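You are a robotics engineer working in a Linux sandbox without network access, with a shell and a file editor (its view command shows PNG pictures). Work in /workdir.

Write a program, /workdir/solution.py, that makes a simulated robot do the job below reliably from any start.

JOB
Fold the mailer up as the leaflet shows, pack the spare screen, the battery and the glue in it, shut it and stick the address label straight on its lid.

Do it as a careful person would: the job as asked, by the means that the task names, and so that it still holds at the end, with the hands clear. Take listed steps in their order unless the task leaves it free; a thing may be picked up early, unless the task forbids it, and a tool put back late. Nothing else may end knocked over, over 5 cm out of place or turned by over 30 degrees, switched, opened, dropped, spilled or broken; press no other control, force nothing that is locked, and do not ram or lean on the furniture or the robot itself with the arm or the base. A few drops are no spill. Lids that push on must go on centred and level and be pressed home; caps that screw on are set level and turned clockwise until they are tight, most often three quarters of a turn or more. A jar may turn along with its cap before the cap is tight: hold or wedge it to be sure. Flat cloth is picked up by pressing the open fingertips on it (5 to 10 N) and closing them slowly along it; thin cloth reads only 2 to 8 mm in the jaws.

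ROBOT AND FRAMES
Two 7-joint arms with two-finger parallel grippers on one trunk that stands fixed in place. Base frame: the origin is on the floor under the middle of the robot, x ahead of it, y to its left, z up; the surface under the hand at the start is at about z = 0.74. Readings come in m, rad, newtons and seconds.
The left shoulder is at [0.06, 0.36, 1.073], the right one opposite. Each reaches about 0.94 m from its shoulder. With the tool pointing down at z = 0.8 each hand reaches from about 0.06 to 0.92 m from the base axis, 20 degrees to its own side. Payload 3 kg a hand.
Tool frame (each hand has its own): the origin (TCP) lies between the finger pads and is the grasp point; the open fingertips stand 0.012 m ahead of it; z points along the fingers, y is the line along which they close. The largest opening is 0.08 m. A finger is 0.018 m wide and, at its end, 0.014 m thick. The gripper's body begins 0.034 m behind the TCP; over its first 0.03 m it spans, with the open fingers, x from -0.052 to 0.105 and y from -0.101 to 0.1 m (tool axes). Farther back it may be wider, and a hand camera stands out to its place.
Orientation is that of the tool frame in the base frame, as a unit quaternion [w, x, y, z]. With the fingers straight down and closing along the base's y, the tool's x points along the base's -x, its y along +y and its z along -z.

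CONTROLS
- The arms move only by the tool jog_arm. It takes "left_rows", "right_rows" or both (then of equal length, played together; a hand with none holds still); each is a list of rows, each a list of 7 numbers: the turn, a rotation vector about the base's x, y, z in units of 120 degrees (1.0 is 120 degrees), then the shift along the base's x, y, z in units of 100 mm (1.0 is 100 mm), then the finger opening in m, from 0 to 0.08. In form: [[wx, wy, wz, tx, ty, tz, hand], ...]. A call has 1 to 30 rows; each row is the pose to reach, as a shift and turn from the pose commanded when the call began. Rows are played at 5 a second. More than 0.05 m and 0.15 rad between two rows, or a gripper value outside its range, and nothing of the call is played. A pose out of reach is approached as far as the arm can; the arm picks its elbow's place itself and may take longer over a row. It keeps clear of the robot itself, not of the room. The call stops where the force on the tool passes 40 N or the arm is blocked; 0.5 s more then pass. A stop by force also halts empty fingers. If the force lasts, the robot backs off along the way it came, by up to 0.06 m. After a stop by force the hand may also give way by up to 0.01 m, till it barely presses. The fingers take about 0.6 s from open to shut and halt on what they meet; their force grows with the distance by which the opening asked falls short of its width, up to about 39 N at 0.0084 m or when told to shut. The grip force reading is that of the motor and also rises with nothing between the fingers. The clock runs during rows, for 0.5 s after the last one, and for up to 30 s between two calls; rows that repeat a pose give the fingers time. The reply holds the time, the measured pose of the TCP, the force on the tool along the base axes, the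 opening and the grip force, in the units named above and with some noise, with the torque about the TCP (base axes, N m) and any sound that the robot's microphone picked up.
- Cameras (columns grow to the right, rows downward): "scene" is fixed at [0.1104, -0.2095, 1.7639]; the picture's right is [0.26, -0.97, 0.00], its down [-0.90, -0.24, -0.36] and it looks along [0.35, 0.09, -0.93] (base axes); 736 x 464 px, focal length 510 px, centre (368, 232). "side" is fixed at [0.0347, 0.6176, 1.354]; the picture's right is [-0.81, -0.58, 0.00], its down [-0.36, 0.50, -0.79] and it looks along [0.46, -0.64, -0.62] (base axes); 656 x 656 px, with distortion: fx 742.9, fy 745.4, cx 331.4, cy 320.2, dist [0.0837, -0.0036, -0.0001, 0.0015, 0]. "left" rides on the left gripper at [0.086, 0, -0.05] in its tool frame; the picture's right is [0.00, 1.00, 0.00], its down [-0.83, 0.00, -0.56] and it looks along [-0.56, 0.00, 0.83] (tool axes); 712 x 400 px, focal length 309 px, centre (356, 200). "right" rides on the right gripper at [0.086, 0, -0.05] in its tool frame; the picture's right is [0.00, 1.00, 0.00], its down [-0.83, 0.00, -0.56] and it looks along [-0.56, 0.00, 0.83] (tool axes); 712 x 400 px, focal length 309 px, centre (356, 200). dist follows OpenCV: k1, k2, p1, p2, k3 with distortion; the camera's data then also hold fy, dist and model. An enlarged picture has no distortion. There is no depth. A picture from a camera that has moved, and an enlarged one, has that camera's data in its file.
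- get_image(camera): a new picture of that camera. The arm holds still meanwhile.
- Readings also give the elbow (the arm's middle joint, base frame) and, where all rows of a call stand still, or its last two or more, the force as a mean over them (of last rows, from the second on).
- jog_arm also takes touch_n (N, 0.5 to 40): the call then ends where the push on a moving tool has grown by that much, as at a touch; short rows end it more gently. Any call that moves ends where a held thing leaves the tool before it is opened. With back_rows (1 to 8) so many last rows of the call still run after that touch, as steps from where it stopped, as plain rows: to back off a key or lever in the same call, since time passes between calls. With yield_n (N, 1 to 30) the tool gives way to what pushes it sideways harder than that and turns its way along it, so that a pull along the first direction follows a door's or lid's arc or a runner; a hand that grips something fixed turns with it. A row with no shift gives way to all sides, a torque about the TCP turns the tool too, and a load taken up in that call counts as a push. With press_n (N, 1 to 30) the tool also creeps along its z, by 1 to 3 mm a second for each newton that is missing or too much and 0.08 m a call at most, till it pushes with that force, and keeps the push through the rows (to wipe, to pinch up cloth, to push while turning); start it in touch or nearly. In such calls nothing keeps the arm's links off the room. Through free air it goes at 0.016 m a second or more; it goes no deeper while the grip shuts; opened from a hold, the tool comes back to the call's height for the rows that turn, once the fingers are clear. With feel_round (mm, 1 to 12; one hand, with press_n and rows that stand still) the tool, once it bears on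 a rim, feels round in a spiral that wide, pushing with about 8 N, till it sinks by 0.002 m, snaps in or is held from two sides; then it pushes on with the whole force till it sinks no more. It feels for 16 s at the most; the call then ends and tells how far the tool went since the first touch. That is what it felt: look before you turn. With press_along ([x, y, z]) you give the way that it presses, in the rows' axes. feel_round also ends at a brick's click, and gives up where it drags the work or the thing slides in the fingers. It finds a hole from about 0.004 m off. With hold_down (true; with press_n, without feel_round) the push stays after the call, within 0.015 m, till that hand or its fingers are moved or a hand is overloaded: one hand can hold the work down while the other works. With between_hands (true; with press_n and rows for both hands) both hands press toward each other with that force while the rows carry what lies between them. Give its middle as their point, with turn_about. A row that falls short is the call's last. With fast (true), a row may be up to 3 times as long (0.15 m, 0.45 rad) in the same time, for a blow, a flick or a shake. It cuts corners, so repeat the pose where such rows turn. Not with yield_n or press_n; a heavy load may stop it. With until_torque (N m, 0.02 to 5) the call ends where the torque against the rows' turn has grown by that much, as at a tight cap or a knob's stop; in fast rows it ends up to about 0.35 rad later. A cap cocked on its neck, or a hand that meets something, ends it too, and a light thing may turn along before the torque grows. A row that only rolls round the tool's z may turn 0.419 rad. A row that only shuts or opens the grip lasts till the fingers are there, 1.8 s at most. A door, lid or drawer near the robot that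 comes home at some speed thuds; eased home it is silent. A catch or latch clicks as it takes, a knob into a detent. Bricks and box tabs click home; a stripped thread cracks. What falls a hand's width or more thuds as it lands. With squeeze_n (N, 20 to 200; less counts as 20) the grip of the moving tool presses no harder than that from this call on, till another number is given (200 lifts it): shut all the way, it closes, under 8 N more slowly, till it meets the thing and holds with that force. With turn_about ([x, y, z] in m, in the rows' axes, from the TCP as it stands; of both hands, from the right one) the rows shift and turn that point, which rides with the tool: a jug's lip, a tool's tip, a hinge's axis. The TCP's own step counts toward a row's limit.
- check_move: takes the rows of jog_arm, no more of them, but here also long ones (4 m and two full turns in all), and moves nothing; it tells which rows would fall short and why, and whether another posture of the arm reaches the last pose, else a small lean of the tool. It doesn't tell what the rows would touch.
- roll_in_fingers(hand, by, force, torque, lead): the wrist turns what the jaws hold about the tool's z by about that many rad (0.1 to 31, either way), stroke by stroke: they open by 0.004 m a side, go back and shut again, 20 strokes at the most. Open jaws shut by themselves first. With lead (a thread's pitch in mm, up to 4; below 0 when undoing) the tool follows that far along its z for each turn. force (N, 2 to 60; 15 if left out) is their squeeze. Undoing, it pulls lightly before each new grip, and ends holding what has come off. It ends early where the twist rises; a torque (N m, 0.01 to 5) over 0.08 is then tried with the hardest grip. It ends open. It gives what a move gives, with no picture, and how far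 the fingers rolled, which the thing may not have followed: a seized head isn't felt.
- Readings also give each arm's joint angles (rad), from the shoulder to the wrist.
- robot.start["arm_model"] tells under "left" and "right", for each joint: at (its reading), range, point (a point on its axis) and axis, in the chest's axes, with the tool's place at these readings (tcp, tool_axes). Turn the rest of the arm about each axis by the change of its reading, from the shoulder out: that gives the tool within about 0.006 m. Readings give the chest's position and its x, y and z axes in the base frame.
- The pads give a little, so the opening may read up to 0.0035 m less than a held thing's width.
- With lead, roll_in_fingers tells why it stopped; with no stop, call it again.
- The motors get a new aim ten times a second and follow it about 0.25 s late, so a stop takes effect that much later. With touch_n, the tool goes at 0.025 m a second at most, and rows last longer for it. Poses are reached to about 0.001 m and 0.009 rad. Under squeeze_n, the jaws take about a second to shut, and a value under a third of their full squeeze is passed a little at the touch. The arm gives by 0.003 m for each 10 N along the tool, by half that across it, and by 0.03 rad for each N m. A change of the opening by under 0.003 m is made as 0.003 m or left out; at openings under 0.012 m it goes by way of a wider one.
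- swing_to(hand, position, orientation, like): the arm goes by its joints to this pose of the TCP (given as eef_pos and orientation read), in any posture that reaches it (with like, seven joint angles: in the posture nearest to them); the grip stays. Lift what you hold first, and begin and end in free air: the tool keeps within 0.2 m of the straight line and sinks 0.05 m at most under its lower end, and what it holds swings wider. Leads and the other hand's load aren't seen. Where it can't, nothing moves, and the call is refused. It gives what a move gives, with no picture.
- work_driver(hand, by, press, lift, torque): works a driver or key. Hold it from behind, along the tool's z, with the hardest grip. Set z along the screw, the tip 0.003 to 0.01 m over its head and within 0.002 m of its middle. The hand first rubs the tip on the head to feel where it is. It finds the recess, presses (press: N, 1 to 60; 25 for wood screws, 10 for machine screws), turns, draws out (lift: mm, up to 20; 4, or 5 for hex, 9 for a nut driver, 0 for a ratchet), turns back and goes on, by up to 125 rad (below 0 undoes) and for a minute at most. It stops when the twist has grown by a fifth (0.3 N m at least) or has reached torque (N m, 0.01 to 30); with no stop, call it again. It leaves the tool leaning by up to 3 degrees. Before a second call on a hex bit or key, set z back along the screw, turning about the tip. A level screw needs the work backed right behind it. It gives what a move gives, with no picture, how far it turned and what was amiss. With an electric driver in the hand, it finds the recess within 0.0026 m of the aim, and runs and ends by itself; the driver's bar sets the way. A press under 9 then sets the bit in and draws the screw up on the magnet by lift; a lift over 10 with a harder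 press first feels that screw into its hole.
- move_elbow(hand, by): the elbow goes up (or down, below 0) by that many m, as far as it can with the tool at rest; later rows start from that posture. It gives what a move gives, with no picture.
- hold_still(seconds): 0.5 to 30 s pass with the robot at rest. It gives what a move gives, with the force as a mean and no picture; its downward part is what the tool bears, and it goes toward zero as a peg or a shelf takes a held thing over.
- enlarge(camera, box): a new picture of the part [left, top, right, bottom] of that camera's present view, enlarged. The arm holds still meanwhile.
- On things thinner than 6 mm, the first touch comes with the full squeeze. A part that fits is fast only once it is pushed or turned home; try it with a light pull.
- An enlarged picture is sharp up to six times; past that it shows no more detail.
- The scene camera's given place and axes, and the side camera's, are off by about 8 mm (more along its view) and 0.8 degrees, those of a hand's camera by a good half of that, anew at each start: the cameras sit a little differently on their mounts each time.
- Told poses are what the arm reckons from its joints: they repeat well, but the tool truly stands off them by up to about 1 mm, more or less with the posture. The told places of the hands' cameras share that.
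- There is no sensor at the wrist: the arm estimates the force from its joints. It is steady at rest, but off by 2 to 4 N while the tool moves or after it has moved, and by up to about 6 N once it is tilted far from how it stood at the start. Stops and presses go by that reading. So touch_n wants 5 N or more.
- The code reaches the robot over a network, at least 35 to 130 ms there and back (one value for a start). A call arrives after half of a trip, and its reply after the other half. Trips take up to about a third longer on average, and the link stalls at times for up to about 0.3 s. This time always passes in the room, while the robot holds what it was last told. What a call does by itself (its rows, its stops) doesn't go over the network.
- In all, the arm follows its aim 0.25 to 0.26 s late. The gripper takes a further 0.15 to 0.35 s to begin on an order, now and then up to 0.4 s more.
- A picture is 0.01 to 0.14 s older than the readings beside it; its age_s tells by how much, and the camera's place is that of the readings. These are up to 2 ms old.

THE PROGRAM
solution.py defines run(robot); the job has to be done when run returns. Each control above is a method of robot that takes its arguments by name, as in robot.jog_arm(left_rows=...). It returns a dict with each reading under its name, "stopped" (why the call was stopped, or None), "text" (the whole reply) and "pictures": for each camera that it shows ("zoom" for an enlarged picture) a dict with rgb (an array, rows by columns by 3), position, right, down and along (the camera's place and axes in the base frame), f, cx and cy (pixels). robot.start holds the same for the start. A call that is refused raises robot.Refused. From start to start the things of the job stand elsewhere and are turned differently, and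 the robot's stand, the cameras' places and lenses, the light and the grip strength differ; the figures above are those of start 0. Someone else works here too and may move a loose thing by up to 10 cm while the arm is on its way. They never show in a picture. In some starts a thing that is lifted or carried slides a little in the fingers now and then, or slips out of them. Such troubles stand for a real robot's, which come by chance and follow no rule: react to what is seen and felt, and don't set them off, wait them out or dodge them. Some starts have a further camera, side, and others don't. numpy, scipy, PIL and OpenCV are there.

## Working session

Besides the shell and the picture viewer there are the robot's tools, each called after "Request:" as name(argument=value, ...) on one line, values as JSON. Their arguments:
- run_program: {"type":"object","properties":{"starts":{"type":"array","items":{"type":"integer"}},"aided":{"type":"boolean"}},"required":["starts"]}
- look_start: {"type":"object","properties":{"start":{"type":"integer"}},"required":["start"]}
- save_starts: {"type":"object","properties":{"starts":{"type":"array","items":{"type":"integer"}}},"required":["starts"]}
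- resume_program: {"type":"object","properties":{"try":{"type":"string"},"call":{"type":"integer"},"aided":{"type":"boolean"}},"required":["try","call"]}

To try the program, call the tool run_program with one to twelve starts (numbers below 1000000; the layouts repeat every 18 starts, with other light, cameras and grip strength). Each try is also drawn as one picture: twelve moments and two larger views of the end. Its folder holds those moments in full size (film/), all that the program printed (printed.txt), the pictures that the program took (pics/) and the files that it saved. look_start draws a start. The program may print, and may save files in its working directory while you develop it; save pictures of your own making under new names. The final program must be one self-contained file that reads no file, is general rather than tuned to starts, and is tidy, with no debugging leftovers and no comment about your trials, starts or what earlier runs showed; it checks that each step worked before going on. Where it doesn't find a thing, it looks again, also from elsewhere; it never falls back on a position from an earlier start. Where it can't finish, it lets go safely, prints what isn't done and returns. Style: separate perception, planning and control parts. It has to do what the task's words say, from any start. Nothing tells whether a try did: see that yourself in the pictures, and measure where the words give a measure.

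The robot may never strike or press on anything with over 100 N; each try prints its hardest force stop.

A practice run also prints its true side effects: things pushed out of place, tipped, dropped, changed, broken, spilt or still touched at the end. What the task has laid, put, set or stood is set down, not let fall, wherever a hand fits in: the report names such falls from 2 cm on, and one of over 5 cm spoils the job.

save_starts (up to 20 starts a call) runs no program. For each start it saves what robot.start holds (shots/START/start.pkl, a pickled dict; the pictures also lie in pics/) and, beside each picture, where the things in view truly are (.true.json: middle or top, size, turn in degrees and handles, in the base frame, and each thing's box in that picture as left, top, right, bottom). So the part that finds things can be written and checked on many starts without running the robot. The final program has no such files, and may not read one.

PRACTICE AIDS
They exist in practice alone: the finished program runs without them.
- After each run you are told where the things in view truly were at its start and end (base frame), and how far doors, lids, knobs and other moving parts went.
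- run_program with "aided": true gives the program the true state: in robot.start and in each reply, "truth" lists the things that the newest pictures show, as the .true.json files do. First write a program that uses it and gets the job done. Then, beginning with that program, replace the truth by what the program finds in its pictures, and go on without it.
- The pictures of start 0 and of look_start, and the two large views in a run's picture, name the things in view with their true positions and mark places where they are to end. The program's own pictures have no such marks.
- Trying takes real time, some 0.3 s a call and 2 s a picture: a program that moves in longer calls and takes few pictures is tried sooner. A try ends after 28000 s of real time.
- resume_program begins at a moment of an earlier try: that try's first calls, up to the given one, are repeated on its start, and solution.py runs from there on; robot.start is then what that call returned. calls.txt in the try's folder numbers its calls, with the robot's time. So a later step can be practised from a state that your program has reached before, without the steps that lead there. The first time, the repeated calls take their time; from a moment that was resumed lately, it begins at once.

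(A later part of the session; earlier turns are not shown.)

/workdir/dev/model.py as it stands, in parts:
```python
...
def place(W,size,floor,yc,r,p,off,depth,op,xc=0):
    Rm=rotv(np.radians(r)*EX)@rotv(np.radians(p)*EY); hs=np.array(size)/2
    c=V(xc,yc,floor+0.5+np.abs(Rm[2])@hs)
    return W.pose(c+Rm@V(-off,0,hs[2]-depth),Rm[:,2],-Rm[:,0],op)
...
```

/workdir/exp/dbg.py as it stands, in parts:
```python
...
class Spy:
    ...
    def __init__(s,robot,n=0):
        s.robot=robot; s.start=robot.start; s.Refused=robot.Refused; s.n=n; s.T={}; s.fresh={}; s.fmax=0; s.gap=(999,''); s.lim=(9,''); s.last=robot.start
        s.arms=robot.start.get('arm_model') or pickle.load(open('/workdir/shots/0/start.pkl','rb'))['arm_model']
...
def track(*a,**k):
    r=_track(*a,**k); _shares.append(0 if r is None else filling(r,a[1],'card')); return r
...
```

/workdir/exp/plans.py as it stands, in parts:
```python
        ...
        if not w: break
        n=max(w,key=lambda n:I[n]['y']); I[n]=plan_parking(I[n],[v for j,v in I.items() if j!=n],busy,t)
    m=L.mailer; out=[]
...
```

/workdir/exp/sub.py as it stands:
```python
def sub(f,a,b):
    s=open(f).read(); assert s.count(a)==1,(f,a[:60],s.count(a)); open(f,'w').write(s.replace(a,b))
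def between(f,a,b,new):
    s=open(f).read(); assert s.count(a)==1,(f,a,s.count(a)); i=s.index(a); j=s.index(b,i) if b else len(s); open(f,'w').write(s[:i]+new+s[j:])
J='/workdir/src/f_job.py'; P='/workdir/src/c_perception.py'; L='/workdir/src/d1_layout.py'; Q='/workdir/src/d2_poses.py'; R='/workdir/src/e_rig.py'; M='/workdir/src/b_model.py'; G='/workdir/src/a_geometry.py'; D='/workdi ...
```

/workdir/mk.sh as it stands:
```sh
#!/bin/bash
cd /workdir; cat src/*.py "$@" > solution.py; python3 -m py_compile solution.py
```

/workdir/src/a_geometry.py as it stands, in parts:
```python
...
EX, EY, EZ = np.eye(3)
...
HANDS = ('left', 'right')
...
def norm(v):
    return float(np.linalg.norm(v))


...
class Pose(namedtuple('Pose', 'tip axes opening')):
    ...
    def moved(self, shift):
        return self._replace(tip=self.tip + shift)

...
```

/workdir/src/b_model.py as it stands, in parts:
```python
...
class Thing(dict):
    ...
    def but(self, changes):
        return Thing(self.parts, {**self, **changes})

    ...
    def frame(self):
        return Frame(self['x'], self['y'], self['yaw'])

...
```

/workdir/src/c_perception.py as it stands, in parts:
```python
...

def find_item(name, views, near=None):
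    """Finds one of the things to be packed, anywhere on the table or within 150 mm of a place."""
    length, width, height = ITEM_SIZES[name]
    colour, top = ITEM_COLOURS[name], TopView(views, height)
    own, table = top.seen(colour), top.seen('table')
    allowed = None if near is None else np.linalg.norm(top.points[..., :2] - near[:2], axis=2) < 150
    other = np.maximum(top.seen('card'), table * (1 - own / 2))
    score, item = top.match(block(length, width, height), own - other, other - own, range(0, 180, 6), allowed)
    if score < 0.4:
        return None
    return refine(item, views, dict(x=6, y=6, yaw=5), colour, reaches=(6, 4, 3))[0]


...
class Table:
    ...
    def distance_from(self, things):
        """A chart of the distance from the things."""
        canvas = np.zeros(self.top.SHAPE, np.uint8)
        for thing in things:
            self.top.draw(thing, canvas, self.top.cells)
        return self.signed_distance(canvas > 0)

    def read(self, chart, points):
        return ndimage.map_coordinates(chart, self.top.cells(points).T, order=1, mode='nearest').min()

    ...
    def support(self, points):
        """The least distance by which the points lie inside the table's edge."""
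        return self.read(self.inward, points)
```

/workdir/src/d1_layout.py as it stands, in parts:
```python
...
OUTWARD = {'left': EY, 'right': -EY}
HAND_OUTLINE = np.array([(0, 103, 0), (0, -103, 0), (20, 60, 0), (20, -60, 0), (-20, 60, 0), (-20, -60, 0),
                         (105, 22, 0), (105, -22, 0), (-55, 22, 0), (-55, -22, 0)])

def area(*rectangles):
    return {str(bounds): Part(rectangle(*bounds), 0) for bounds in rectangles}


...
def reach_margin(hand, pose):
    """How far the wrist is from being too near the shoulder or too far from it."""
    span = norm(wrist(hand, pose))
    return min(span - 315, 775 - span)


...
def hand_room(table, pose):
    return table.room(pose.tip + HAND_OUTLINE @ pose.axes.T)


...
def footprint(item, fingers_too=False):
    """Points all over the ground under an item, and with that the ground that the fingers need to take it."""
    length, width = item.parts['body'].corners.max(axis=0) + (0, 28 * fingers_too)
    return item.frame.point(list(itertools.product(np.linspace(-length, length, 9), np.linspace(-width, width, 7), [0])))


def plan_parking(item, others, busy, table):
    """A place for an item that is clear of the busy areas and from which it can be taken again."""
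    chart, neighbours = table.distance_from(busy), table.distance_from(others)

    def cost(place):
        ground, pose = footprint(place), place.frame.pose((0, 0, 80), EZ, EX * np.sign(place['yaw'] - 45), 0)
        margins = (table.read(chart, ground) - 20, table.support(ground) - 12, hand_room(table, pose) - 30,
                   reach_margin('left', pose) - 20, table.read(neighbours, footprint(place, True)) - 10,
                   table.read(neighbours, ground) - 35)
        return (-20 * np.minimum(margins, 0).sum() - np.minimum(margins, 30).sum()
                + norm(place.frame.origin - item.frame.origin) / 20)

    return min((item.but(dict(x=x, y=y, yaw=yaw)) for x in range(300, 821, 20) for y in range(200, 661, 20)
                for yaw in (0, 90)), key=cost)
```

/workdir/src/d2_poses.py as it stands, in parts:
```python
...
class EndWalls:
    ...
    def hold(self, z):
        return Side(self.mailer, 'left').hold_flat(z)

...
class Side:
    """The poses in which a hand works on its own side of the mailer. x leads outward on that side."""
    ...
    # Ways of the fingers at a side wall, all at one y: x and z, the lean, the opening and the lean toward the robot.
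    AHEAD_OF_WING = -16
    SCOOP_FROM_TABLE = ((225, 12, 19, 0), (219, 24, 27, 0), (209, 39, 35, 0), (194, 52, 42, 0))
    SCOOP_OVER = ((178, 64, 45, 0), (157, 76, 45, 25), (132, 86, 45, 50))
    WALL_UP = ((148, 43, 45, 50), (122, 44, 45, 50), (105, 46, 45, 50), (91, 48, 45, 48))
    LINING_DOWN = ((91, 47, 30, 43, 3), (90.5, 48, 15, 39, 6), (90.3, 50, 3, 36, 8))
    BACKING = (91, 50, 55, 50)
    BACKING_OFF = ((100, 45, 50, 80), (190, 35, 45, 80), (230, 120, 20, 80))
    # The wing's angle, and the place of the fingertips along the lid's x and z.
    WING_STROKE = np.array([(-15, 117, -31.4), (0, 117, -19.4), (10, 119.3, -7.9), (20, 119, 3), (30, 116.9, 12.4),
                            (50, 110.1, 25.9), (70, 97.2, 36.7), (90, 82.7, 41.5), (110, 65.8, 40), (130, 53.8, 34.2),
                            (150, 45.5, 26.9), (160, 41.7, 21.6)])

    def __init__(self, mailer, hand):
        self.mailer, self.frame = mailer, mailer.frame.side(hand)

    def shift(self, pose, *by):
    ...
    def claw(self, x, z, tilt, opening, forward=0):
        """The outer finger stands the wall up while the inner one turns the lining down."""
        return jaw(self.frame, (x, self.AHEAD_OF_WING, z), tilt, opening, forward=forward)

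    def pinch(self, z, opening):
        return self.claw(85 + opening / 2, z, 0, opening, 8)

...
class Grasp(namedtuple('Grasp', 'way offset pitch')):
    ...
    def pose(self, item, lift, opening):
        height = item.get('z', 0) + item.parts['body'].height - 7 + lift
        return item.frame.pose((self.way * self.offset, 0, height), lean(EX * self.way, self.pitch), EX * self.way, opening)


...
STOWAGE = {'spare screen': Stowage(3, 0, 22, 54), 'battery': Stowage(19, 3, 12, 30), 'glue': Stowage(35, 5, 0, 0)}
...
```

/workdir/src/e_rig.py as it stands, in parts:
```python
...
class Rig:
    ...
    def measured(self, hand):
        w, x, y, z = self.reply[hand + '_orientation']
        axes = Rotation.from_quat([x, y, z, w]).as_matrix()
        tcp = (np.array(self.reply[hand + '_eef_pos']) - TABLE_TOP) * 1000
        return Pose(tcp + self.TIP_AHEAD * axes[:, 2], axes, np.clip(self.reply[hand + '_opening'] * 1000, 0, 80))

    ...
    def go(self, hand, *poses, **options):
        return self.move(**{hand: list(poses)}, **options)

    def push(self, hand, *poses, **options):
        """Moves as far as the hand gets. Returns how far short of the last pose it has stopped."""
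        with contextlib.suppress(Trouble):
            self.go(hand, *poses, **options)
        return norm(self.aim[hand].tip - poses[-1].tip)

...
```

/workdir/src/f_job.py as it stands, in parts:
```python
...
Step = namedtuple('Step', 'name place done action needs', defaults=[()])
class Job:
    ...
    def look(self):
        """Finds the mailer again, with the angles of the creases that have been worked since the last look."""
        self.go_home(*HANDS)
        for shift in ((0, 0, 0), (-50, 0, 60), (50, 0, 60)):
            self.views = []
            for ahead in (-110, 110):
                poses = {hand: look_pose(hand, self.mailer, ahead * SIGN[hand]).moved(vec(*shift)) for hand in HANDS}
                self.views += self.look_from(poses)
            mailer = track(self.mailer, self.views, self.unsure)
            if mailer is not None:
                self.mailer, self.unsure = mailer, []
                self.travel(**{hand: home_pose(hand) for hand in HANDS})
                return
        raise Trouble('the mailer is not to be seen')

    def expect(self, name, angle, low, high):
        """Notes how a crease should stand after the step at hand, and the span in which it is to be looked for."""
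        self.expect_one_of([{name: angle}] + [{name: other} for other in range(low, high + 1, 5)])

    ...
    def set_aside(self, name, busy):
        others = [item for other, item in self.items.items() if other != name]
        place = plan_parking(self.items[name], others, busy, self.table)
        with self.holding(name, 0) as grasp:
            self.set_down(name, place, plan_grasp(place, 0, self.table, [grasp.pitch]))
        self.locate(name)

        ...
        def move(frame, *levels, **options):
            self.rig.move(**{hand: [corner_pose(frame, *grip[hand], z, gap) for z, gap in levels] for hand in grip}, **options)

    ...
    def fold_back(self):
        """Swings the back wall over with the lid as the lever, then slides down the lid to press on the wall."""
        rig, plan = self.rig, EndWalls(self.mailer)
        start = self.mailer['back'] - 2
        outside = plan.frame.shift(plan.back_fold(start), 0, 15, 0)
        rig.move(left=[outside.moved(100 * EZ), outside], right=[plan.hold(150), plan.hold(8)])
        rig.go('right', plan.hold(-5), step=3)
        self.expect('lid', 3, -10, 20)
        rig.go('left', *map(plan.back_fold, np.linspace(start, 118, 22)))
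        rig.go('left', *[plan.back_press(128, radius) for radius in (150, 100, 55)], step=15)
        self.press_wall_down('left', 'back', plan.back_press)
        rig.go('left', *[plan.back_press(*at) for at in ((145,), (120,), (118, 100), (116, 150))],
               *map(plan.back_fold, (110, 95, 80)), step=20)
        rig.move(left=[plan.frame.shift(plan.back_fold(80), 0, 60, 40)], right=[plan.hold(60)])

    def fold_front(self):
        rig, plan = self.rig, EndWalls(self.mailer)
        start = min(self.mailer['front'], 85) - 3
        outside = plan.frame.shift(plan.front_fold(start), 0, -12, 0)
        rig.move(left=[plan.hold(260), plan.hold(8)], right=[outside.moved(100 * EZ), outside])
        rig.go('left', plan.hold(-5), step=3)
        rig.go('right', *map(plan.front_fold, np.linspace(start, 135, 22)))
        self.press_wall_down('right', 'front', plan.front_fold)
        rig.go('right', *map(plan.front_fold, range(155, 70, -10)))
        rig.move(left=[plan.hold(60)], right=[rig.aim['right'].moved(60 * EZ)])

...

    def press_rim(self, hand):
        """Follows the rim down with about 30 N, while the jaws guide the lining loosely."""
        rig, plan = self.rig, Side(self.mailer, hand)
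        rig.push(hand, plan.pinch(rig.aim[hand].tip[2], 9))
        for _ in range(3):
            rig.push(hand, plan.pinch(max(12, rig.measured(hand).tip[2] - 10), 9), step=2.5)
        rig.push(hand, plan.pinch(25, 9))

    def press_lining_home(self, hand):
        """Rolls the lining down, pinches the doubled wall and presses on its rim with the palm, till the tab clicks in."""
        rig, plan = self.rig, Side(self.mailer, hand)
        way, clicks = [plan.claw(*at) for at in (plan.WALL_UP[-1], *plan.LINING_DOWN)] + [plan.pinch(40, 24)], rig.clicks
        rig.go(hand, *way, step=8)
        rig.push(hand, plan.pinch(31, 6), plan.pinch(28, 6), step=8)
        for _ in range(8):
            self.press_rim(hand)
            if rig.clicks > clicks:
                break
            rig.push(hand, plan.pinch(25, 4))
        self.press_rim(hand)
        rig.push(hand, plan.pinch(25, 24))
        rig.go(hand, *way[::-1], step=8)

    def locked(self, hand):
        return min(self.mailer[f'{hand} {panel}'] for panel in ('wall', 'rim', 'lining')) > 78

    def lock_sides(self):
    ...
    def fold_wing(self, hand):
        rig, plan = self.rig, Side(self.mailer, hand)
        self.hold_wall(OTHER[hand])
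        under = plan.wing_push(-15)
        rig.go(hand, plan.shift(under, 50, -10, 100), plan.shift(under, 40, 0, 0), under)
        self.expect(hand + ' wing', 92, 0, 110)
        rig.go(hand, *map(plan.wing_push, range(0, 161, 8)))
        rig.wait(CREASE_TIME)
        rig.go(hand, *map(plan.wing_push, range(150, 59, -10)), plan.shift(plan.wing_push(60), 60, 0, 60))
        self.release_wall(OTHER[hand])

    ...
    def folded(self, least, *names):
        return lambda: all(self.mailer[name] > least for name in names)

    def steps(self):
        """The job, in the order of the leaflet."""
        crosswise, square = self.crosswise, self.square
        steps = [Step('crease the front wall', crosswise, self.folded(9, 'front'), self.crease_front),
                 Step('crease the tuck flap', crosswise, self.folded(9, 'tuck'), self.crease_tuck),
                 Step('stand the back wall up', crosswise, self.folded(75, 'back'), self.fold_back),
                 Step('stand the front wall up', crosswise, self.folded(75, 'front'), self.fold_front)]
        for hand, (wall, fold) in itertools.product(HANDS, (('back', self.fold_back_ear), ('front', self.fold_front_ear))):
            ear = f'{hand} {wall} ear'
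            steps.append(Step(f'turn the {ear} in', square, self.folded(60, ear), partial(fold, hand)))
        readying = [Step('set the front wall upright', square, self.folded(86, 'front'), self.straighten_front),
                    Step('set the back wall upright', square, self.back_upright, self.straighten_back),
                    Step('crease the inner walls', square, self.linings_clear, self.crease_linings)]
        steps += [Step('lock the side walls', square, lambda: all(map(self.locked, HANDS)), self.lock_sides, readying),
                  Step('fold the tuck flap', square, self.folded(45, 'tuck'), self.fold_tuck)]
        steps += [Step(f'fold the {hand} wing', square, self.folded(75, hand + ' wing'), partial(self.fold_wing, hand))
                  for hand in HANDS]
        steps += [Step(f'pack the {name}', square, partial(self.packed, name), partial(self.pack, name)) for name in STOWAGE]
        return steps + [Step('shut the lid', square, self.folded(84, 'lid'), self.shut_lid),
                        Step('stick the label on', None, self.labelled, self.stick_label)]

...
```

```bash
cd /workdir; cat > /tmp/e.py <<'E'
exec(open('/workdir/exp/sub.py').read())
between(J,"    def press_rim(self, hand):","    def locked(self, hand):",'''    def press_rim(self, hand):
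        """Follows the rim down with about 30 N, while the jaws guide the lining loosely."""
        rig, plan = self.rig, Side(self.mailer, hand)
        rig.push(hand, plan.pinch(25, 9))
        for _ in range(3):
            rig.push(hand, plan.pinch(max(12, rig.measured(hand).tip[2] - 10), 9), step=2.5)

    def press_lining_home(self, hand):
        """Rolls the lining down, pinches the doubled wall and presses on its rim with the palm, till the tab clicks in."""
        rig, plan = self.rig, Side(self.mailer, hand)
        way, clicks = [plan.claw(*at) for at in (plan.WALL_UP[-1], *plan.LINING_DOWN)] + [plan.pinch(40, 24)], rig.clicks
        rig.go(hand, *way, step=8)
        rig.push(hand, plan.pinch(31, 6), plan.pinch(28, 6), step=8)
        rig.push(hand, plan.pinch(28, 9))
        for _ in range(8):
            self.press_rim(hand)
            if rig.clicks > clicks:
                break
            rig.push(hand, plan.pinch(25, 9))
            rig.push(hand, plan.pinch(25, 4))
        self.press_rim(hand)
        rig.push(hand, plan.pinch(rig.aim[hand].tip[2], 24))
        rig.push(hand, plan.pinch(25, 24))
        rig.go(hand, *way[::-1], step=8)

''')
sub(J,'''        rig.move(left=[outside.moved(100 * EZ), outside], right=[plan.hold(150), plan.hold(8)])
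        rig.go('right', plan.hold(-5), step=3)
''','''        rig.move(left=[outside.moved(100 * EZ), outside.moved(12 * EZ)], right=[plan.hold(150), plan.hold(8)])
        rig.move(left=[outside], right=[plan.hold(-5)], step=3)
''')
sub(J,'''        rig.move(left=[plan.hold(260), plan.hold(8)], right=[outside.moved(100 * EZ), outside])
        rig.go('left', plan.hold(-5), step=3)
''','''        rig.move(left=[plan.hold(260), plan.hold(8)], right=[outside.moved(100 * EZ), outside.moved(12 * EZ)])
        rig.move(left=[plan.hold(-5)], right=[outside], step=3)
''')
between(Q,"    # The wing's angle, and","    def __init__(self, mailer, hand):",'''    # The wing's angle, and the place of the fingertips along the lid's x and z. It allows for the lid giving way.
    WING_STROKE = np.array([(-15, 117, -31.4), (0, 117, -19.4), (10, 119.3, -2), (20, 119, 14), (30, 116.9, 27),
                            (50, 110.1, 40), (70, 97.2, 45), (90, 82.7, 43.5), (110, 65.8, 40), (130, 53.8, 34.2),
                            (150, 45.5, 26.9), (160, 41.7, 21.6)])

''')
sub(J,'''        self.expect(hand + ' wing', 92, 0, 110)
''','''        self.expect(hand + ' wing', 92, 0, 110)
        self.expect('lid', self.mailer['lid'], -70, 0)
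''')
sub(J,'''            mailer = track(self.mailer, self.views, self.unsure)
''','''            mailer = (track(self.mailer, self.views, self.unsure)
                      or track(self.mailer, self.views, surprises(self.mailer) + self.unsure))
''')
sub(P,'''def find_item(name''','''def surprises(mailer):
    """The ways in which the large panels may have been knocked about."""
    return [[{name: mailer[name] + change} for change in range(-75, 76, 15)]
            for name in ('back', 'lid', 'tuck', 'front', 'left wing', 'right wing')]


def find_item(name''')
sub(J,'''        steps += [Step('lock the side walls', square, lambda: all(map(self.locked, HANDS)), self.lock_sides, readying),
                  Step('fold the tuck flap', square, self.folded(45, 'tuck'), self.fold_tuck)]
        steps += [Step(f'fold the {hand} wing', square, self.folded(75, hand + ' wing'), partial(self.fold_wing, hand))
                  for hand in HANDS]
        steps += [Step(f'pack the {name}', square, partial(self.packed, name), partial(self.pack, name)) for name in STOWAGE]
''','''        tuck = Step('fold the tuck flap', square, lambda: self.mailer['tuck'] > 45 and self.mailer['lid'] < -52, self.fold_tuck)
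        steps += [Step('lock the side walls', square, lambda: all(map(self.locked, HANDS)), self.lock_sides, readying), tuck]
        steps += [Step(f'fold the {hand} wing', square, self.folded(75, hand + ' wing'), partial(self.fold_wing, hand), [tuck])
                  for hand in HANDS]
        steps += [Step(f'pack the {name}', square, partial(self.packed, name), partial(self.pack, name), [tuck])
                  for name in STOWAGE]
''')
# parking
between(L,"HAND_OUTLINE =","def area",'''HAND_OUTLINE = np.array([(x, y * side, 0) for side in (1, -1)
                         for x, y in ((18, 103), (-18, 103), (28, 60), (-28, 60), (65, 22), (105, 22), (-55, 22))])


''')
between(L,"def plan_parking(",None,'''def plan_parking(item, offset, others, busy, table):
    """A place for an item that is clear of the busy areas, and where a hand fits over its middle and `offset` beside that."""
    chart, neighbours = table.distance_from(busy), table.distance_from(others)

    def cost(place):
        ground, way = footprint(place), np.sign(place['yaw'] - 45)
        poses = [place.frame.pose((way * along, 0, 80), EZ, EX * way, 0) for along in (0, offset)]
        margins = (table.read(chart, ground) - 20, table.support(ground) - 12, min(hand_room(table, pose) for pose in poses) - 25,
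                   min(reach_margin('left', pose) for pose in poses) - 20, table.read(neighbours, footprint(place, True)) - 10,
                   table.read(neighbours, ground) - 35)
        return (-20 * np.minimum(margins, 0).sum() - np.minimum(margins, 30).sum()
                + norm(place.frame.origin - item.frame.origin) / 20)

    return min((item.but(dict(x=x, y=y, yaw=yaw)) for x in range(300, 821, 20) for y in range(200, 661, 20)
                for yaw in (0, 90)), key=cost)
''')
sub(J,"plan_parking(self.items[name], others,","plan_parking(self.items[name], STOWAGE[name].offset, others,")
sub('/workdir/exp/plans.py',"plan_parking(I[n],[","plan_parking(I[n],STOWAGE[n].offset,[")
E
python3 /tmp/e.py; ./mk.sh exp/dbg.py; cat lds.py; ls lay; for d in runs/*_start*; do if [ -f $d/table.npz ] && [ -f $d/state7.pkl ]; then echo -n "$(basename $d) "; fi; done
```

```text
import sys,os,pickle,glob,types
cwd=os.getcwd(); os.chdir('/tmp/w')
src=''.join(open(f).read() for f in sorted(glob.glob('/workdir/src/*.py')))+open('/workdir/exp/dbg.py').read()
exec(compile(src,'all','exec'),globals()); os.chdir(cwd)
0
1
12
13
2
3
4
5
6
7
8
9
123_start12 123_start13 123_start5 123_start9 131_start13 131_start8 131_start9 139_start13 139_start8 139_start9 148_start2 148_start5 148_start8 148_start9 158_start0 158_start1 158_start2 158_start8 
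```

Request:
run_program(starts=[8,3,4,6,7,10], aided=true)

```text
start 8: the program ran to its end; ended at 1216 s after 573 calls; force stops 0; side effects: none; picture: runs/161_start8/film.png
truly, at the start (base frame, m): mailer middle [0.467, -0.15, 0.741], turned -29.0 degrees; spare screen middle [0.279, 0.196, 0.748], turned 94.0 degrees; mailer inside top [0.469, -0.147, 0.743], turned -29.0 degrees; battery middle [0.417, 0.206, 0.748], turned 31.0 degrees; glue middle [0.527, 0.197, 0.749], turned -110.0 degrees; address label middle [0.402, -0.449, 0.815], turned -104.0 degrees; mailer right front ear middle [0.522, -0.271, 0.741], turned to -0.0 degrees (shut 90.0, open 0.0); mailer front wall middle [0.428, -0.222, 0.741], turned to 0.0 degrees (shut 90.0, open 0.0); mailer right outer wall middle [0.573, -0.208, 0.741], turned to -0.0 degrees (shut 90.0, open 0.0); mailer tuck flap middle [0.58, 0.058, 0.741], turned to -0.0 degrees (shut 90.0, open 0.0); sealed ampelvo carton middle [0.817, 0.335, 0.791], turned -92.0 degrees; mailer right wall top middle [0.604, -0.225, 0.741], turned to -0.0 degrees (shut 90.0, open 0.0); mailer right inner wall middle [0.635, -0.242, 0.741], turned to -0.0 degrees (shut 90.0, open 0.0); mailer right back ear middle [0.598, -0.131, 0.741], turned to 0.0 degrees (shut 90.0, open 0.0); mailer back wall middle [0.506, -0.079, 0.741], turned to -0.0 degrees (shut 90.0, open 0.0); label feeder middle [0.442, -0.459, 0.777], turned -104.0 degrees
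truly, at the end (base frame, m): mailer middle [0.415, 0.022, 0.741], turned -91.0 degrees; spare screen middle [0.415, 0.024, 0.751], turned 90.0 degrees; mailer inside top [0.419, 0.022, 0.743], turned -91.0 degrees; battery middle [0.417, 0.02, 0.767], turned 89.0 degrees; glue middle [0.417, 0.02, 0.784], turned -91.0 degrees; address label middle [0.415, 0.022, 0.806], turned -90.0 degrees; mailer left wall top middle [0.416, 0.107, 0.807], turned to 89.1 degrees (shut 90.0, open 0.0); mailer right wall top middle [0.413, -0.063, 0.807], turned to 90.4 degrees (shut 90.0, open 0.0); mailer left outer wall middle [0.416, 0.11, 0.774], turned to 89.6 degrees (shut 90.0, open 0.0); mailer left lid wing middle [0.418, 0.098, 0.781], turned to 92.3 degrees (shut 90.0, open 0.0); mailer left back ear middle [0.443, 0.107, 0.772], turned to 89.4 degrees (shut 90.0, open 0.0); mailer left inner wall middle [0.416, 0.103, 0.775], turned to 90.2 degrees (shut 90.0, open 0.0); mailer left front ear middle [0.388, 0.108, 0.773], turned to 89.4 degrees (shut 90.0, open 0.0); label feeder middle [0.442, -0.459, 0.777], turned -104.0 degrees; mailer right outer wall middle [0.413, -0.067, 0.774], turned to 89.6 degrees (shut 90.0, open 0.0); mailer right back ear middle [0.44, -0.064, 0.772], turned to 89.4 degrees (shut 90.0, open 0.0)
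truly, parts that move: mailer right front ear turns from 90 (shut) to 0 (open) degrees: -0 at the start, -43.7 to 155.1 on the way, 89.4 at the end; mailer front wall turns from 90 (shut) to 0 (open) degrees: 0 at the start, 0 to 150.5 on the way, 89.2 at the end; mailer right outer wall turns from 90 (shut) to 0 (open) degrees: -0 at the start, -0.1 to 90.5 on the way, 89.6 at the end; mailer tuck flap turns from 90 (shut) to 0 (open) degrees: -0 at the start, -0.1 to 117.8 on the way, 88.1 at the end; mailer right wall top turns from 90 (shut) to 0 (open) degrees: -0 at the start, -1.4 to 92.3 on the way, 90.4 at the end; mailer right inner wall turns from 90 (shut) to 0 (open) degrees: -0 at the start, -0 to 139.6 on the way, 89 at the end; mailer right back ear turns from 90 (shut) to 0 (open) degrees: 0 at the start, -43 to 146.3 on the way, 89.4 at the end; mailer back wall turns from 90 (shut) to 0 (open) degrees: -0 at the start, -0 to 151.8 on the way, 91.2 at the end
The mailer is folded, packed, shut and labelled.

start 3: the program ran to its end; ended at 1291 s after 624 calls; force stops 1, the hardest at 40 N; side effects: none; picture: runs/161_start3/film.png
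truly, at the start (base frame, m): mailer middle [0.685, -0.036, 0.741], turned 130.0 degrees; spare screen middle [0.485, 0.183, 0.748], turned 38.0 degrees; mailer inside top [0.682, -0.039, 0.743], turned 130.0 degrees; battery middle [0.709, 0.174, 0.748], turned -41.0 degrees; glue middle [0.554, 0.331, 0.749], turned -89.0 degrees; address label middle [0.53, -0.467, 0.815], turned -95.0 degrees; mailer tuck flap middle [0.502, -0.188, 0.741], turned to -0.0 degrees (shut 90.0, open 0.0); mailer lid middle [0.561, -0.139, 0.741], turned to -0.0 degrees (shut 90.0, open 0.0); mailer left lid wing middle [0.626, -0.216, 0.741], turned to 0.0 degrees (shut 90.0, open 0.0); mailer right lid wing middle [0.497, -0.061, 0.741], turned to 0.0 degrees (shut 90.0, open 0.0); mailer back wall middle [0.622, -0.088, 0.741], turned to -0.0 degrees (shut 90.0, open 0.0); mailer left back ear middle [0.692, -0.169, 0.741], turned to 0.0 degrees (shut 90.0, open 0.0); mailer right inner wall middle [0.563, 0.112, 0.741], turned to -0.0 degrees (shut 90.0, open 0.0); mailer right back ear middle [0.556, -0.005, 0.741], turned to 0.0 degrees (shut 90.0, open 0.0); mailer right wall top middle [0.585, 0.085, 0.741], turned to -0.0 degrees (shut 90.0, open 0.0); mailer right outer wall middle [0.608, 0.057, 0.741], turned to -0.0 degrees (shut 90.0, open 0.0)
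truly, at the end (base frame, m): mailer middle [0.473, 0.024, 0.741], turned -89.0 degrees; spare screen middle [0.474, 0.022, 0.751], turned 91.0 degrees; mailer inside top [0.477, 0.024, 0.743], turned -89.0 degrees; battery middle [0.475, 0.012, 0.767], turned -89.0 degrees; glue middle [0.474, 0.018, 0.784], turned -89.0 degrees; address label middle [0.489, 0.021, 0.808], turned -89.0 degrees; mailer left wall top middle [0.472, 0.109, 0.807], turned to 88.8 degrees (shut 90.0, open 0.0); mailer left lid wing middle [0.474, 0.099, 0.783], turned to 94.3 degrees (shut 90.0, open 0.0); mailer left outer wall middle [0.472, 0.113, 0.774], turned to 89.6 degrees (shut 90.0, open 0.0); mailer right wall top middle [0.474, -0.061, 0.807], turned to 90.3 degrees (shut 90.0, open 0.0); mailer left front ear middle [0.444, 0.109, 0.773], turned to 89.4 degrees (shut 90.0, open 0.0); mailer left inner wall middle [0.472, 0.106, 0.775], turned to 90.6 degrees (shut 90.0, open 0.0); mailer left back ear middle [0.5, 0.11, 0.772], turned to 89.4 degrees (shut 90.0, open 0.0); mailer lid middle [0.475, 0.024, 0.807], turned to 89.6 degrees (shut 90.0, open 0.0); mailer right lid wing middle [0.476, -0.052, 0.783], turned to 92.1 degrees (shut 90.0, open 0.0); mailer right outer wall middle [0.475, -0.064, 0.774], turned to 89.6 degrees (shut 90.0, open 0.0)
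truly, parts that move: mailer tuck flap turns from 90 (shut) to 0 (open) degrees: -0 at the start, -0 to 113.1 on the way, 90 at the end; mailer lid turns from 90 (shut) to 0 (open) degrees: -0 at the start, -104.5 to 91.5 on the way, 89.6 at the end; mailer left lid wing turns from 90 (shut) to 0 (open) degrees: 0 at the start, 0 to 159.9 on the way, 94.3 at the end; mailer right lid wing turns from 90 (shut) to 0 (open) degrees: 0 at the start, 0 to 156.7 on the way, 92.1 at the end; mailer back wall turns from 90 (shut) to 0 (open) degrees: -0 at the start, -0 to 149.2 on the way, 90.1 at the end; mailer left back ear turns from 90 (shut) to 0 (open) degrees: 0 at the start, -32.1 to 150 on the way, 89.4 at the end; mailer right inner wall turns from 90 (shut) to 0 (open) degrees: -0 at the start, -0 to 140.6 on the way, 89 at the end; mailer right back ear turns from 90 (shut) to 0 (open) degrees: 0 at the start, -32.1 to 149.6 on the way, 89.4 at the end
Drawing back, as a move was cut short: stopped in row 4 (left hand): the force on the tool passed its limit at 40 N
The mailer is folded, packed, shut and labelled.

start 4: the program ran to its end; ended at 1312 s after 630 calls; force stops 0; side effects: none; picture: runs/161_start4/film.png
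truly, at the start (base frame, m): mailer middle [0.56, -0.055, 0.741], turned -9.0 degrees; spare screen middle [0.46, 0.245, 0.748], turned 136.0 degrees; mailer inside top [0.56, -0.051, 0.743], turned -9.0 degrees; battery middle [0.589, 0.327, 0.748], turned 67.0 degrees; glue middle [0.672, 0.209, 0.749], turned -19.0 degrees; address label middle [0.508, -0.436, 0.815], turned -61.0 degrees; mailer left front ear middle [0.443, -0.118, 0.741], turned to -0.0 degrees (shut 90.0, open 0.0); mailer front wall middle [0.547, -0.135, 0.741], turned to 0.0 degrees (shut 90.0, open 0.0); mailer left outer wall middle [0.44, -0.037, 0.741], turned to -0.0 degrees (shut 90.0, open 0.0); mailer left wall top middle [0.405, -0.031, 0.741], turned to -0.0 degrees (shut 90.0, open 0.0); mailer right front ear middle [0.653, -0.15, 0.741], turned to -0.0 degrees (shut 90.0, open 0.0); mailer tuck flap middle [0.596, 0.18, 0.741], turned to -0.0 degrees (shut 90.0, open 0.0); mailer left inner wall middle [0.37, -0.026, 0.741], turned to -0.0 degrees (shut 90.0, open 0.0); mailer left lid wing middle [0.485, 0.119, 0.741], turned to 0.0 degrees (shut 90.0, open 0.0); mailer left back ear middle [0.467, 0.04, 0.741], turned to 0.0 degrees (shut 90.0, open 0.0); mailer lid middle [0.584, 0.104, 0.741], turned to -0.0 degrees (shut 90.0, open 0.0)
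truly, at the end (base frame, m): mailer middle [0.482, 0.023, 0.741], turned -87.0 degrees; spare screen middle [0.483, 0.019, 0.751], turned 93.0 degrees; mailer inside top [0.486, 0.023, 0.743], turned -87.0 degrees; battery middle [0.484, 0.019, 0.767], turned 93.0 degrees; glue middle [0.484, 0.018, 0.784], turned -86.0 degrees; address label middle [0.48, 0.023, 0.806], turned -87.0 degrees; mailer left wall top middle [0.478, 0.108, 0.807], turned to 88.4 degrees (shut 90.0, open 0.0); mailer right wall top middle [0.486, -0.063, 0.807], turned to 88.4 degrees (shut 90.0, open 0.0); mailer left outer wall middle [0.478, 0.111, 0.774], turned to 89.6 degrees (shut 90.0, open 0.0); mailer left lid wing middle [0.48, 0.098, 0.781], turned to 94.9 degrees (shut 90.0, open 0.0); mailer left front ear middle [0.45, 0.106, 0.773], turned to 89.4 degrees (shut 90.0, open 0.0); label feeder middle [0.544, -0.416, 0.777], turned -60.0 degrees; mailer left inner wall middle [0.478, 0.104, 0.775], turned to 90.9 degrees (shut 90.0, open 0.0); mailer left back ear middle [0.505, 0.109, 0.772], turned to 89.4 degrees (shut 90.0, open 0.0); mailer right outer wall middle [0.486, -0.066, 0.774], turned to 89.6 degrees (shut 90.0, open 0.0); mailer right front ear middle [0.458, -0.064, 0.773], turned to 89.4 degrees (shut 90.0, open 0.0)
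truly, parts that move: mailer left front ear turns from 90 (shut) to 0 (open) degrees: -0 at the start, -57.2 to 149.5 on the way, 89.4 at the end; mailer front wall turns from 90 (shut) to 0 (open) degrees: 0 at the start, 0 to 150.5 on the way, 89.2 at the end; mailer left outer wall turns from 90 (shut) to 0 (open) degrees: -0 at the start, -0.3 to 90.5 on the way, 89.6 at the end; mailer left wall top turns from 90 (shut) to 0 (open) degrees: -0 at the start, -0.6 to 90.9 on the way, 88.4 at the end; mailer right front ear turns from 90 (shut) to 0 (open) degrees: -0 at the start, -53.8 to 155.5 on the way, 89.4 at the end; mailer tuck flap turns from 90 (shut) to 0 (open) degrees: -0 at the start, -0 to 114.2 on the way, 88.1 at the end; mailer left inner wall turns from 90 (shut) to 0 (open) degrees: -0 at the start, -0 to 140.9 on the way, 90.9 at the end; mailer left lid wing turns from 90 (shut) to 0 (open) degrees: 0 at the start, 0 to 159.9 on the way, 94.9 at the end
The mailer is folded, packed, shut and labelled.

start 6: the program ran to its end; ended at 1458 s after 703 calls; force stops 0; side effects: none; picture: runs/161_start6/film.png
truly, at the start (base frame, m): mailer middle [0.531, -0.107, 0.741], turned -126.0 degrees; spare screen middle [0.491, 0.115, 0.748], turned -160.0 degrees; mailer inside top [0.534, -0.109, 0.743], turned -126.0 degrees; battery middle [0.584, 0.305, 0.748], turned 9.0 degrees; glue middle [0.658, 0.202, 0.749], turned 57.0 degrees; address label middle [0.657, -0.429, 0.815], turned -108.0 degrees; mailer right back ear middle [0.532, -0.24, 0.741], turned to 0.0 degrees (shut 90.0, open 0.0); mailer right lid wing middle [0.6, -0.283, 0.741], turned to 0.0 degrees (shut 90.0, open 0.0); mailer back wall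 middle [0.596, -0.155, 0.741], turned to -0.0 degrees (shut 90.0, open 0.0); mailer lid middle [0.661, -0.203, 0.741], turned to -0.0 degrees (shut 90.0, open 0.0); mailer right outer wall middle [0.459, -0.204, 0.741], turned to -0.0 degrees (shut 90.0, open 0.0); mailer tuck flap middle [0.722, -0.248, 0.741], turned to -0.0 degrees (shut 90.0, open 0.0); mailer right wall top middle [0.438, -0.233, 0.741], turned to -0.0 degrees (shut 90.0, open 0.0); mailer right inner wall middle [0.417, -0.261, 0.741], turned to -0.0 degrees (shut 90.0, open 0.0); mailer left lid wing middle [0.72, -0.121, 0.741], turned to 0.0 degrees (shut 90.0, open 0.0); mailer left back ear middle [0.658, -0.069, 0.741], turned to 0.0 degrees (shut 90.0, open 0.0)
truly, at the end (base frame, m): mailer middle [0.488, 0.025, 0.741], turned -90.0 degrees; spare screen middle [0.49, 0.027, 0.751], turned -90.0 degrees; mailer inside top [0.492, 0.025, 0.743], turned -90.0 degrees; battery middle [0.491, 0.023, 0.767], turned -90.0 degrees; glue middle [0.49, 0.021, 0.784], turned 91.0 degrees; address label middle [0.724, -0.476, 0.816], turned -112.0 degrees; mailer left wall top middle [0.488, 0.11, 0.807], turned to 89.1 degrees (shut 90.0, open 0.0); mailer right wall top middle [0.489, -0.06, 0.807], turned to 88.7 degrees (shut 90.0, open 0.0); mailer left lid wing middle [0.49, 0.1, 0.781], turned to 93.8 degrees (shut 90.0, open 0.0); mailer left outer wall middle [0.488, 0.114, 0.774], turned to 89.6 degrees (shut 90.0, open 0.0); mailer left front ear middle [0.46, 0.11, 0.773], turned to 89.4 degrees (shut 90.0, open 0.0); mailer left inner wall middle [0.488, 0.106, 0.775], turned to 90.2 degrees (shut 90.0, open 0.0); mailer left back ear middle [0.515, 0.11, 0.772], turned to 89.4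 degrees (shut 90.0, open 0.0); mailer lid middle [0.489, 0.025, 0.804], turned to 91.5 degrees (shut 90.0, open 0.0); mailer right outer wall middle [0.489, -0.064, 0.774], turned to 89.6 degrees (shut 90.0, open 0.0); mailer right front ear middle [0.461, -0.06, 0.773], turned to 89.6 degrees (shut 90.0, open 0.0)
truly, parts that move: mailer right back ear turns from 90 (shut) to 0 (open) degrees: 0 at the start, -30.1 to 147.9 on the way, 89.4 at the end; mailer right lid wing turns from 90 (shut) to 0 (open) degrees: 0 at the start, 0 to 159.9 on the way, 95.1 at the end; mailer back wall turns from 90 (shut) to 0 (open) degrees: -0 at the start, -0 to 148.8 on the way, 91 at the end; mailer lid turns from 90 (shut) to 0 (open) degrees: -0 at the start, -103.6 to 91.5 on the way, 91.5 at the end; mailer right outer wall turns from 90 (shut) to 0 (open) degrees: -0 at the start, -0.1 to 90.5 on the way, 89.6 at the end; mailer tuck flap turns from 90 (shut) to 0 (open) degrees: -0 at the start, -0.1 to 114.3 on the way, 88.1 at the end; mailer right wall top turns from 90 (shut) to 0 (open) degrees: -0 at the start, -1.1 to 90.6 on the way, 88.7 at the end; mailer right inner wall turns from 90 (shut) to 0 (open) degrees: -0 at the start, -0 to 131.8 on the way, 90.7 at the end
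Drawing back, as the label is not in the hand
Drawing back, as the label is not in the hand
Drawing back, as the label is not in the hand
Drawing back, as the label is not in the hand
Giving up, as 4 tries to stick the label on have failed
Not done: stick the label on

start 7: the program ran to its end; ended at 1355 s after 628 calls; force stops 0; side effects: none; picture: runs/161_start7/film.png
truly, at the start (base frame, m): mailer middle [0.464, -0.197, 0.741], turned -74.0 degrees; spare screen middle [0.684, 0.207, 0.748], turned 54.0 degrees; mailer inside top [0.467, -0.196, 0.743], turned -74.0 degrees; battery middle [0.449, 0.296, 0.748], turned -163.0 degrees; glue middle [0.647, 0.075, 0.749], turned -172.0 degrees; address label middle [0.627, -0.396, 0.815], turned -88.0 degrees; mailer right outer wall middle [0.497, -0.314, 0.741], turned to -0.0 degrees (shut 90.0, open 0.0); mailer right front ear middle [0.416, -0.322, 0.741], turned to -0.0 degrees (shut 90.0, open 0.0); mailer front wall middle [0.386, -0.22, 0.741], turned to 0.0 degrees (shut 90.0, open 0.0); mailer right wall top middle [0.507, -0.348, 0.741], turned to -0.0 degrees (shut 90.0, open 0.0); mailer right back ear middle [0.57, -0.277, 0.741], turned to 0.0 degrees (shut 90.0, open 0.0); mailer back wall middle [0.542, -0.175, 0.741], turned to -0.0 degrees (shut 90.0, open 0.0); mailer right inner wall middle [0.517, -0.381, 0.741], turned to -0.0 degrees (shut 90.0, open 0.0); mailer left front ear middle [0.357, -0.118, 0.741], turned to -0.0 degrees (shut 90.0, open 0.0); mailer left outer wall middle [0.43, -0.081, 0.741], turned to -0.0 degrees (shut 90.0, open 0.0); mailer right lid wing middle [0.646, -0.249, 0.741], turned to 0.0 degrees (shut 90.0, open 0.0)
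truly, at the end (base frame, m): mailer middle [0.473, 0.02, 0.741], turned -90.0 degrees; spare screen middle [0.474, 0.021, 0.751], turned 90.0 degrees; mailer inside top [0.477, 0.02, 0.743], turned -90.0 degrees; battery middle [0.475, 0.013, 0.767], turned -91.0 degrees; glue middle [0.475, 0.018, 0.784], turned 90.0 degrees; address label middle [0.474, 0.02, 0.806], turned -90.0 degrees; mailer left wall top middle [0.473, 0.105, 0.807], turned to 88.6 degrees (shut 90.0, open 0.0); mailer right wall top middle [0.473, -0.065, 0.807], turned to 89.1 degrees (shut 90.0, open 0.0); mailer left outer wall middle [0.473, 0.108, 0.774], turned to 89.6 degrees (shut 90.0, open 0.0); mailer left lid wing middle [0.475, 0.095, 0.781], turned to 94.7 degrees (shut 90.0, open 0.0); mailer left front ear middle [0.445, 0.105, 0.773], turned to 89.4 degrees (shut 90.0, open 0.0); mailer left inner wall middle [0.473, 0.101, 0.775], turned to 90.8 degrees (shut 90.0, open 0.0); mailer left back ear middle [0.5, 0.105, 0.772], turned to 89.4 degrees (shut 90.0, open 0.0); mailer right outer wall middle [0.473, -0.069, 0.774], turned to 89.6 degrees (shut 90.0, open 0.0); mailer right lid wing middle [0.475, -0.057, 0.781], turned to 89.8 degrees (shut 90.0, open 0.0); mailer right front ear middle [0.445, -0.065, 0.773], turned to 89.4 degrees (shut 90.0, open 0.0)
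truly, parts that move: mailer right outer wall turns from 90 (shut) to 0 (open) degrees: -0 at the start, -0.1 to 90.5 on the way, 89.6 at the end; mailer right front ear turns from 90 (shut) to 0 (open) degrees: -0 at the start, -50.7 to 154.9 on the way, 89.4 at the end; mailer front wall turns from 90 (shut) to 0 (open) degrees: 0 at the start, 0 to 151.4 on the way, 89.2 at the end; mailer right wall top turns from 90 (shut) to 0 (open) degrees: -0 at the start, -0.5 to 94.1 on the way, 89.1 at the end; mailer right back ear turns from 90 (shut) to 0 (open) degrees: 0 at the start, -33.5 to 151.2 on the way, 89.4 at the end; mailer back wall turns from 90 (shut) to 0 (open) degrees: -0 at the start, -0 to 149.5 on the way, 91.2 at the end; mailer right inner wall turns from 90 (shut) to 0 (open) degrees: -0 at the start, -0 to 140.8 on the way, 90.2 at the end; mailer left front ear turns from 90 (shut) to 0 (open) degrees: -0 at the start, -55.9 to 149 on the way, 89.4 at the end
The mailer is folded, packed, shut and labelled.

start 10: the program ran to its end; ended at 465 s after 257 calls; force stops 0; side effects: none; picture: runs/161_start10/film.png
truly, at the start (base frame, m): mailer middle [0.455, 0.001, 0.741], turned -151.0 degrees; spare screen middle [0.39, 0.249, 0.748], turned -26.0 degrees; mailer inside top [0.457, -0.002, 0.743], turned -151.0 degrees; battery middle [0.448, 0.439, 0.748], turned 153.0 degrees; glue middle [0.692, 0.268, 0.749], turned -177.0 degrees; address label middle [0.389, -0.336, 0.815], turned -65.0 degrees; mailer leaflet middle [0.84, -0.047, 0.873], turned -86.0 degrees; mailer left lid wing middle [0.621, -0.092, 0.741], turned to 0.0 degrees (shut 90.0, open 0.0); mailer left front ear middle [0.51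, 0.123, 0.741], turned to -0.0 degrees (shut 90.0, open 0.0); mailer tuck flap middle [0.569, -0.207, 0.741], turned to -0.0 degrees (shut 90.0, open 0.0); mailer lid middle [0.533, -0.14, 0.741], turned to -0.0 degrees (shut 90.0, open 0.0); mailer left back ear middle [0.587, -0.018, 0.741], turned to 0.0 degrees (shut 90.0, open 0.0); mailer back wall middle [0.495, -0.07, 0.741], turned to -0.0 degrees (shut 90.0, open 0.0); mailer front wall middle [0.416, 0.073, 0.741], turned to 0.0 degrees (shut 90.0, open 0.0); mailer left inner wall middle [0.624, 0.093, 0.741], turned to -0.0 degrees (shut 90.0, open 0.0); mailer left outer wall middle [0.562, 0.059, 0.741], turned to -0.0 degrees (shut 90.0, open 0.0)
truly, at the end (base frame, m): mailer middle [0.406, 0.142, 0.741], turned -90.0 degrees; spare screen middle [0.378, 0.62, 0.748], turned 0.0 degrees; mailer inside top [0.41, 0.142, 0.743], turned -90.0 degrees; battery middle [0.538, 0.52, 0.748], turned 180.0 degrees; glue middle [0.74, 0.282, 0.749], turned 90.0 degrees; address label middle [0.389, -0.336, 0.815], turned -65.0 degrees; mailer tuck flap middle [0.44, 0.141, 0.929], turned to 10.1 degrees (shut 90.0, open 0.0); mailer lid middle [0.451, 0.141, 0.854], turned to 3.4 degrees (shut 90.0, open 0.0); mailer right lid wing middle [0.45, 0.041, 0.853], turned to 0.1 degrees (shut 90.0, open 0.0); mailer left lid wing middle [0.451, 0.242, 0.853], turned to 0.1 degrees (shut 90.0, open 0.0); mailer front wall middle [0.357, 0.142, 0.774], turned to 88.6 degrees (shut 90.0, open 0.0); mailer back wall middle [0.455, 0.141, 0.774], turned to 90.9 degrees (shut 90.0, open 0.0); mailer right front ear middle [0.351, 0.036, 0.772], turned to -15.1 degrees (shut 90.0, open 0.0); mailer left front ear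 middle [0.352, 0.248, 0.772], turned to -15.1 degrees (shut 90.0, open 0.0); mailer right back ear middle [0.462, 0.036, 0.773], turned to -19.7 degrees (shut 90.0, open 0.0); mailer left back ear middle [0.463, 0.246, 0.773], turned to -19.7 degrees (shut 90.0, open 0.0)
truly, parts that move: mailer left lid wing turns from 90 (shut) to 0 (open) degrees: 0 at the start, 0 to 0.3 on the way, 0.1 at the end; mailer left front ear turns from 90 (shut) to 0 (open) degrees: -0 at the start, -31.2 to 0.4 on the way, -15.1 at the end; mailer tuck flap turns from 90 (shut) to 0 (open) degrees: -0 at the start, -0 to 32.5 on the way, 10.1 at the end; mailer lid turns from 90 (shut) to 0 (open) degrees: -0 at the start, -0 to 11.4 on the way, 3.4 at the end; mailer left back ear turns from 90 (shut) to 0 (open) degrees: 0 at the start, -39.4 to 0.1 on the way, -19.7 at the end; mailer back wall turns from 90 (shut) to 0 (open) degrees: -0 at the start, -0 to 150.9 on the way, 90.9 at the end; mailer front wall turns from 90 (shut) to 0 (open) degrees: 0 at the start, 0 to 149.3 on the way, 88.6 at the end; mailer left inner wall turns from 90 (shut) to 0 (open) degrees: -0 at the start, -0 to 0.6 on the way, 0.4 at the end
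Drawing back, as a move was cut short: out of reach
Giving up, as a call was refused: it found no way there; nothing moved
Not done: turn the left back ear in, turn the left front ear in, turn the right back ear in, turn the right front ear in, lock the side walls, fold the tuck flap, fold the left wing, fold the right wing, pack the spare screen, pack the battery, pack the glue, shut the lid, stick the label on
```

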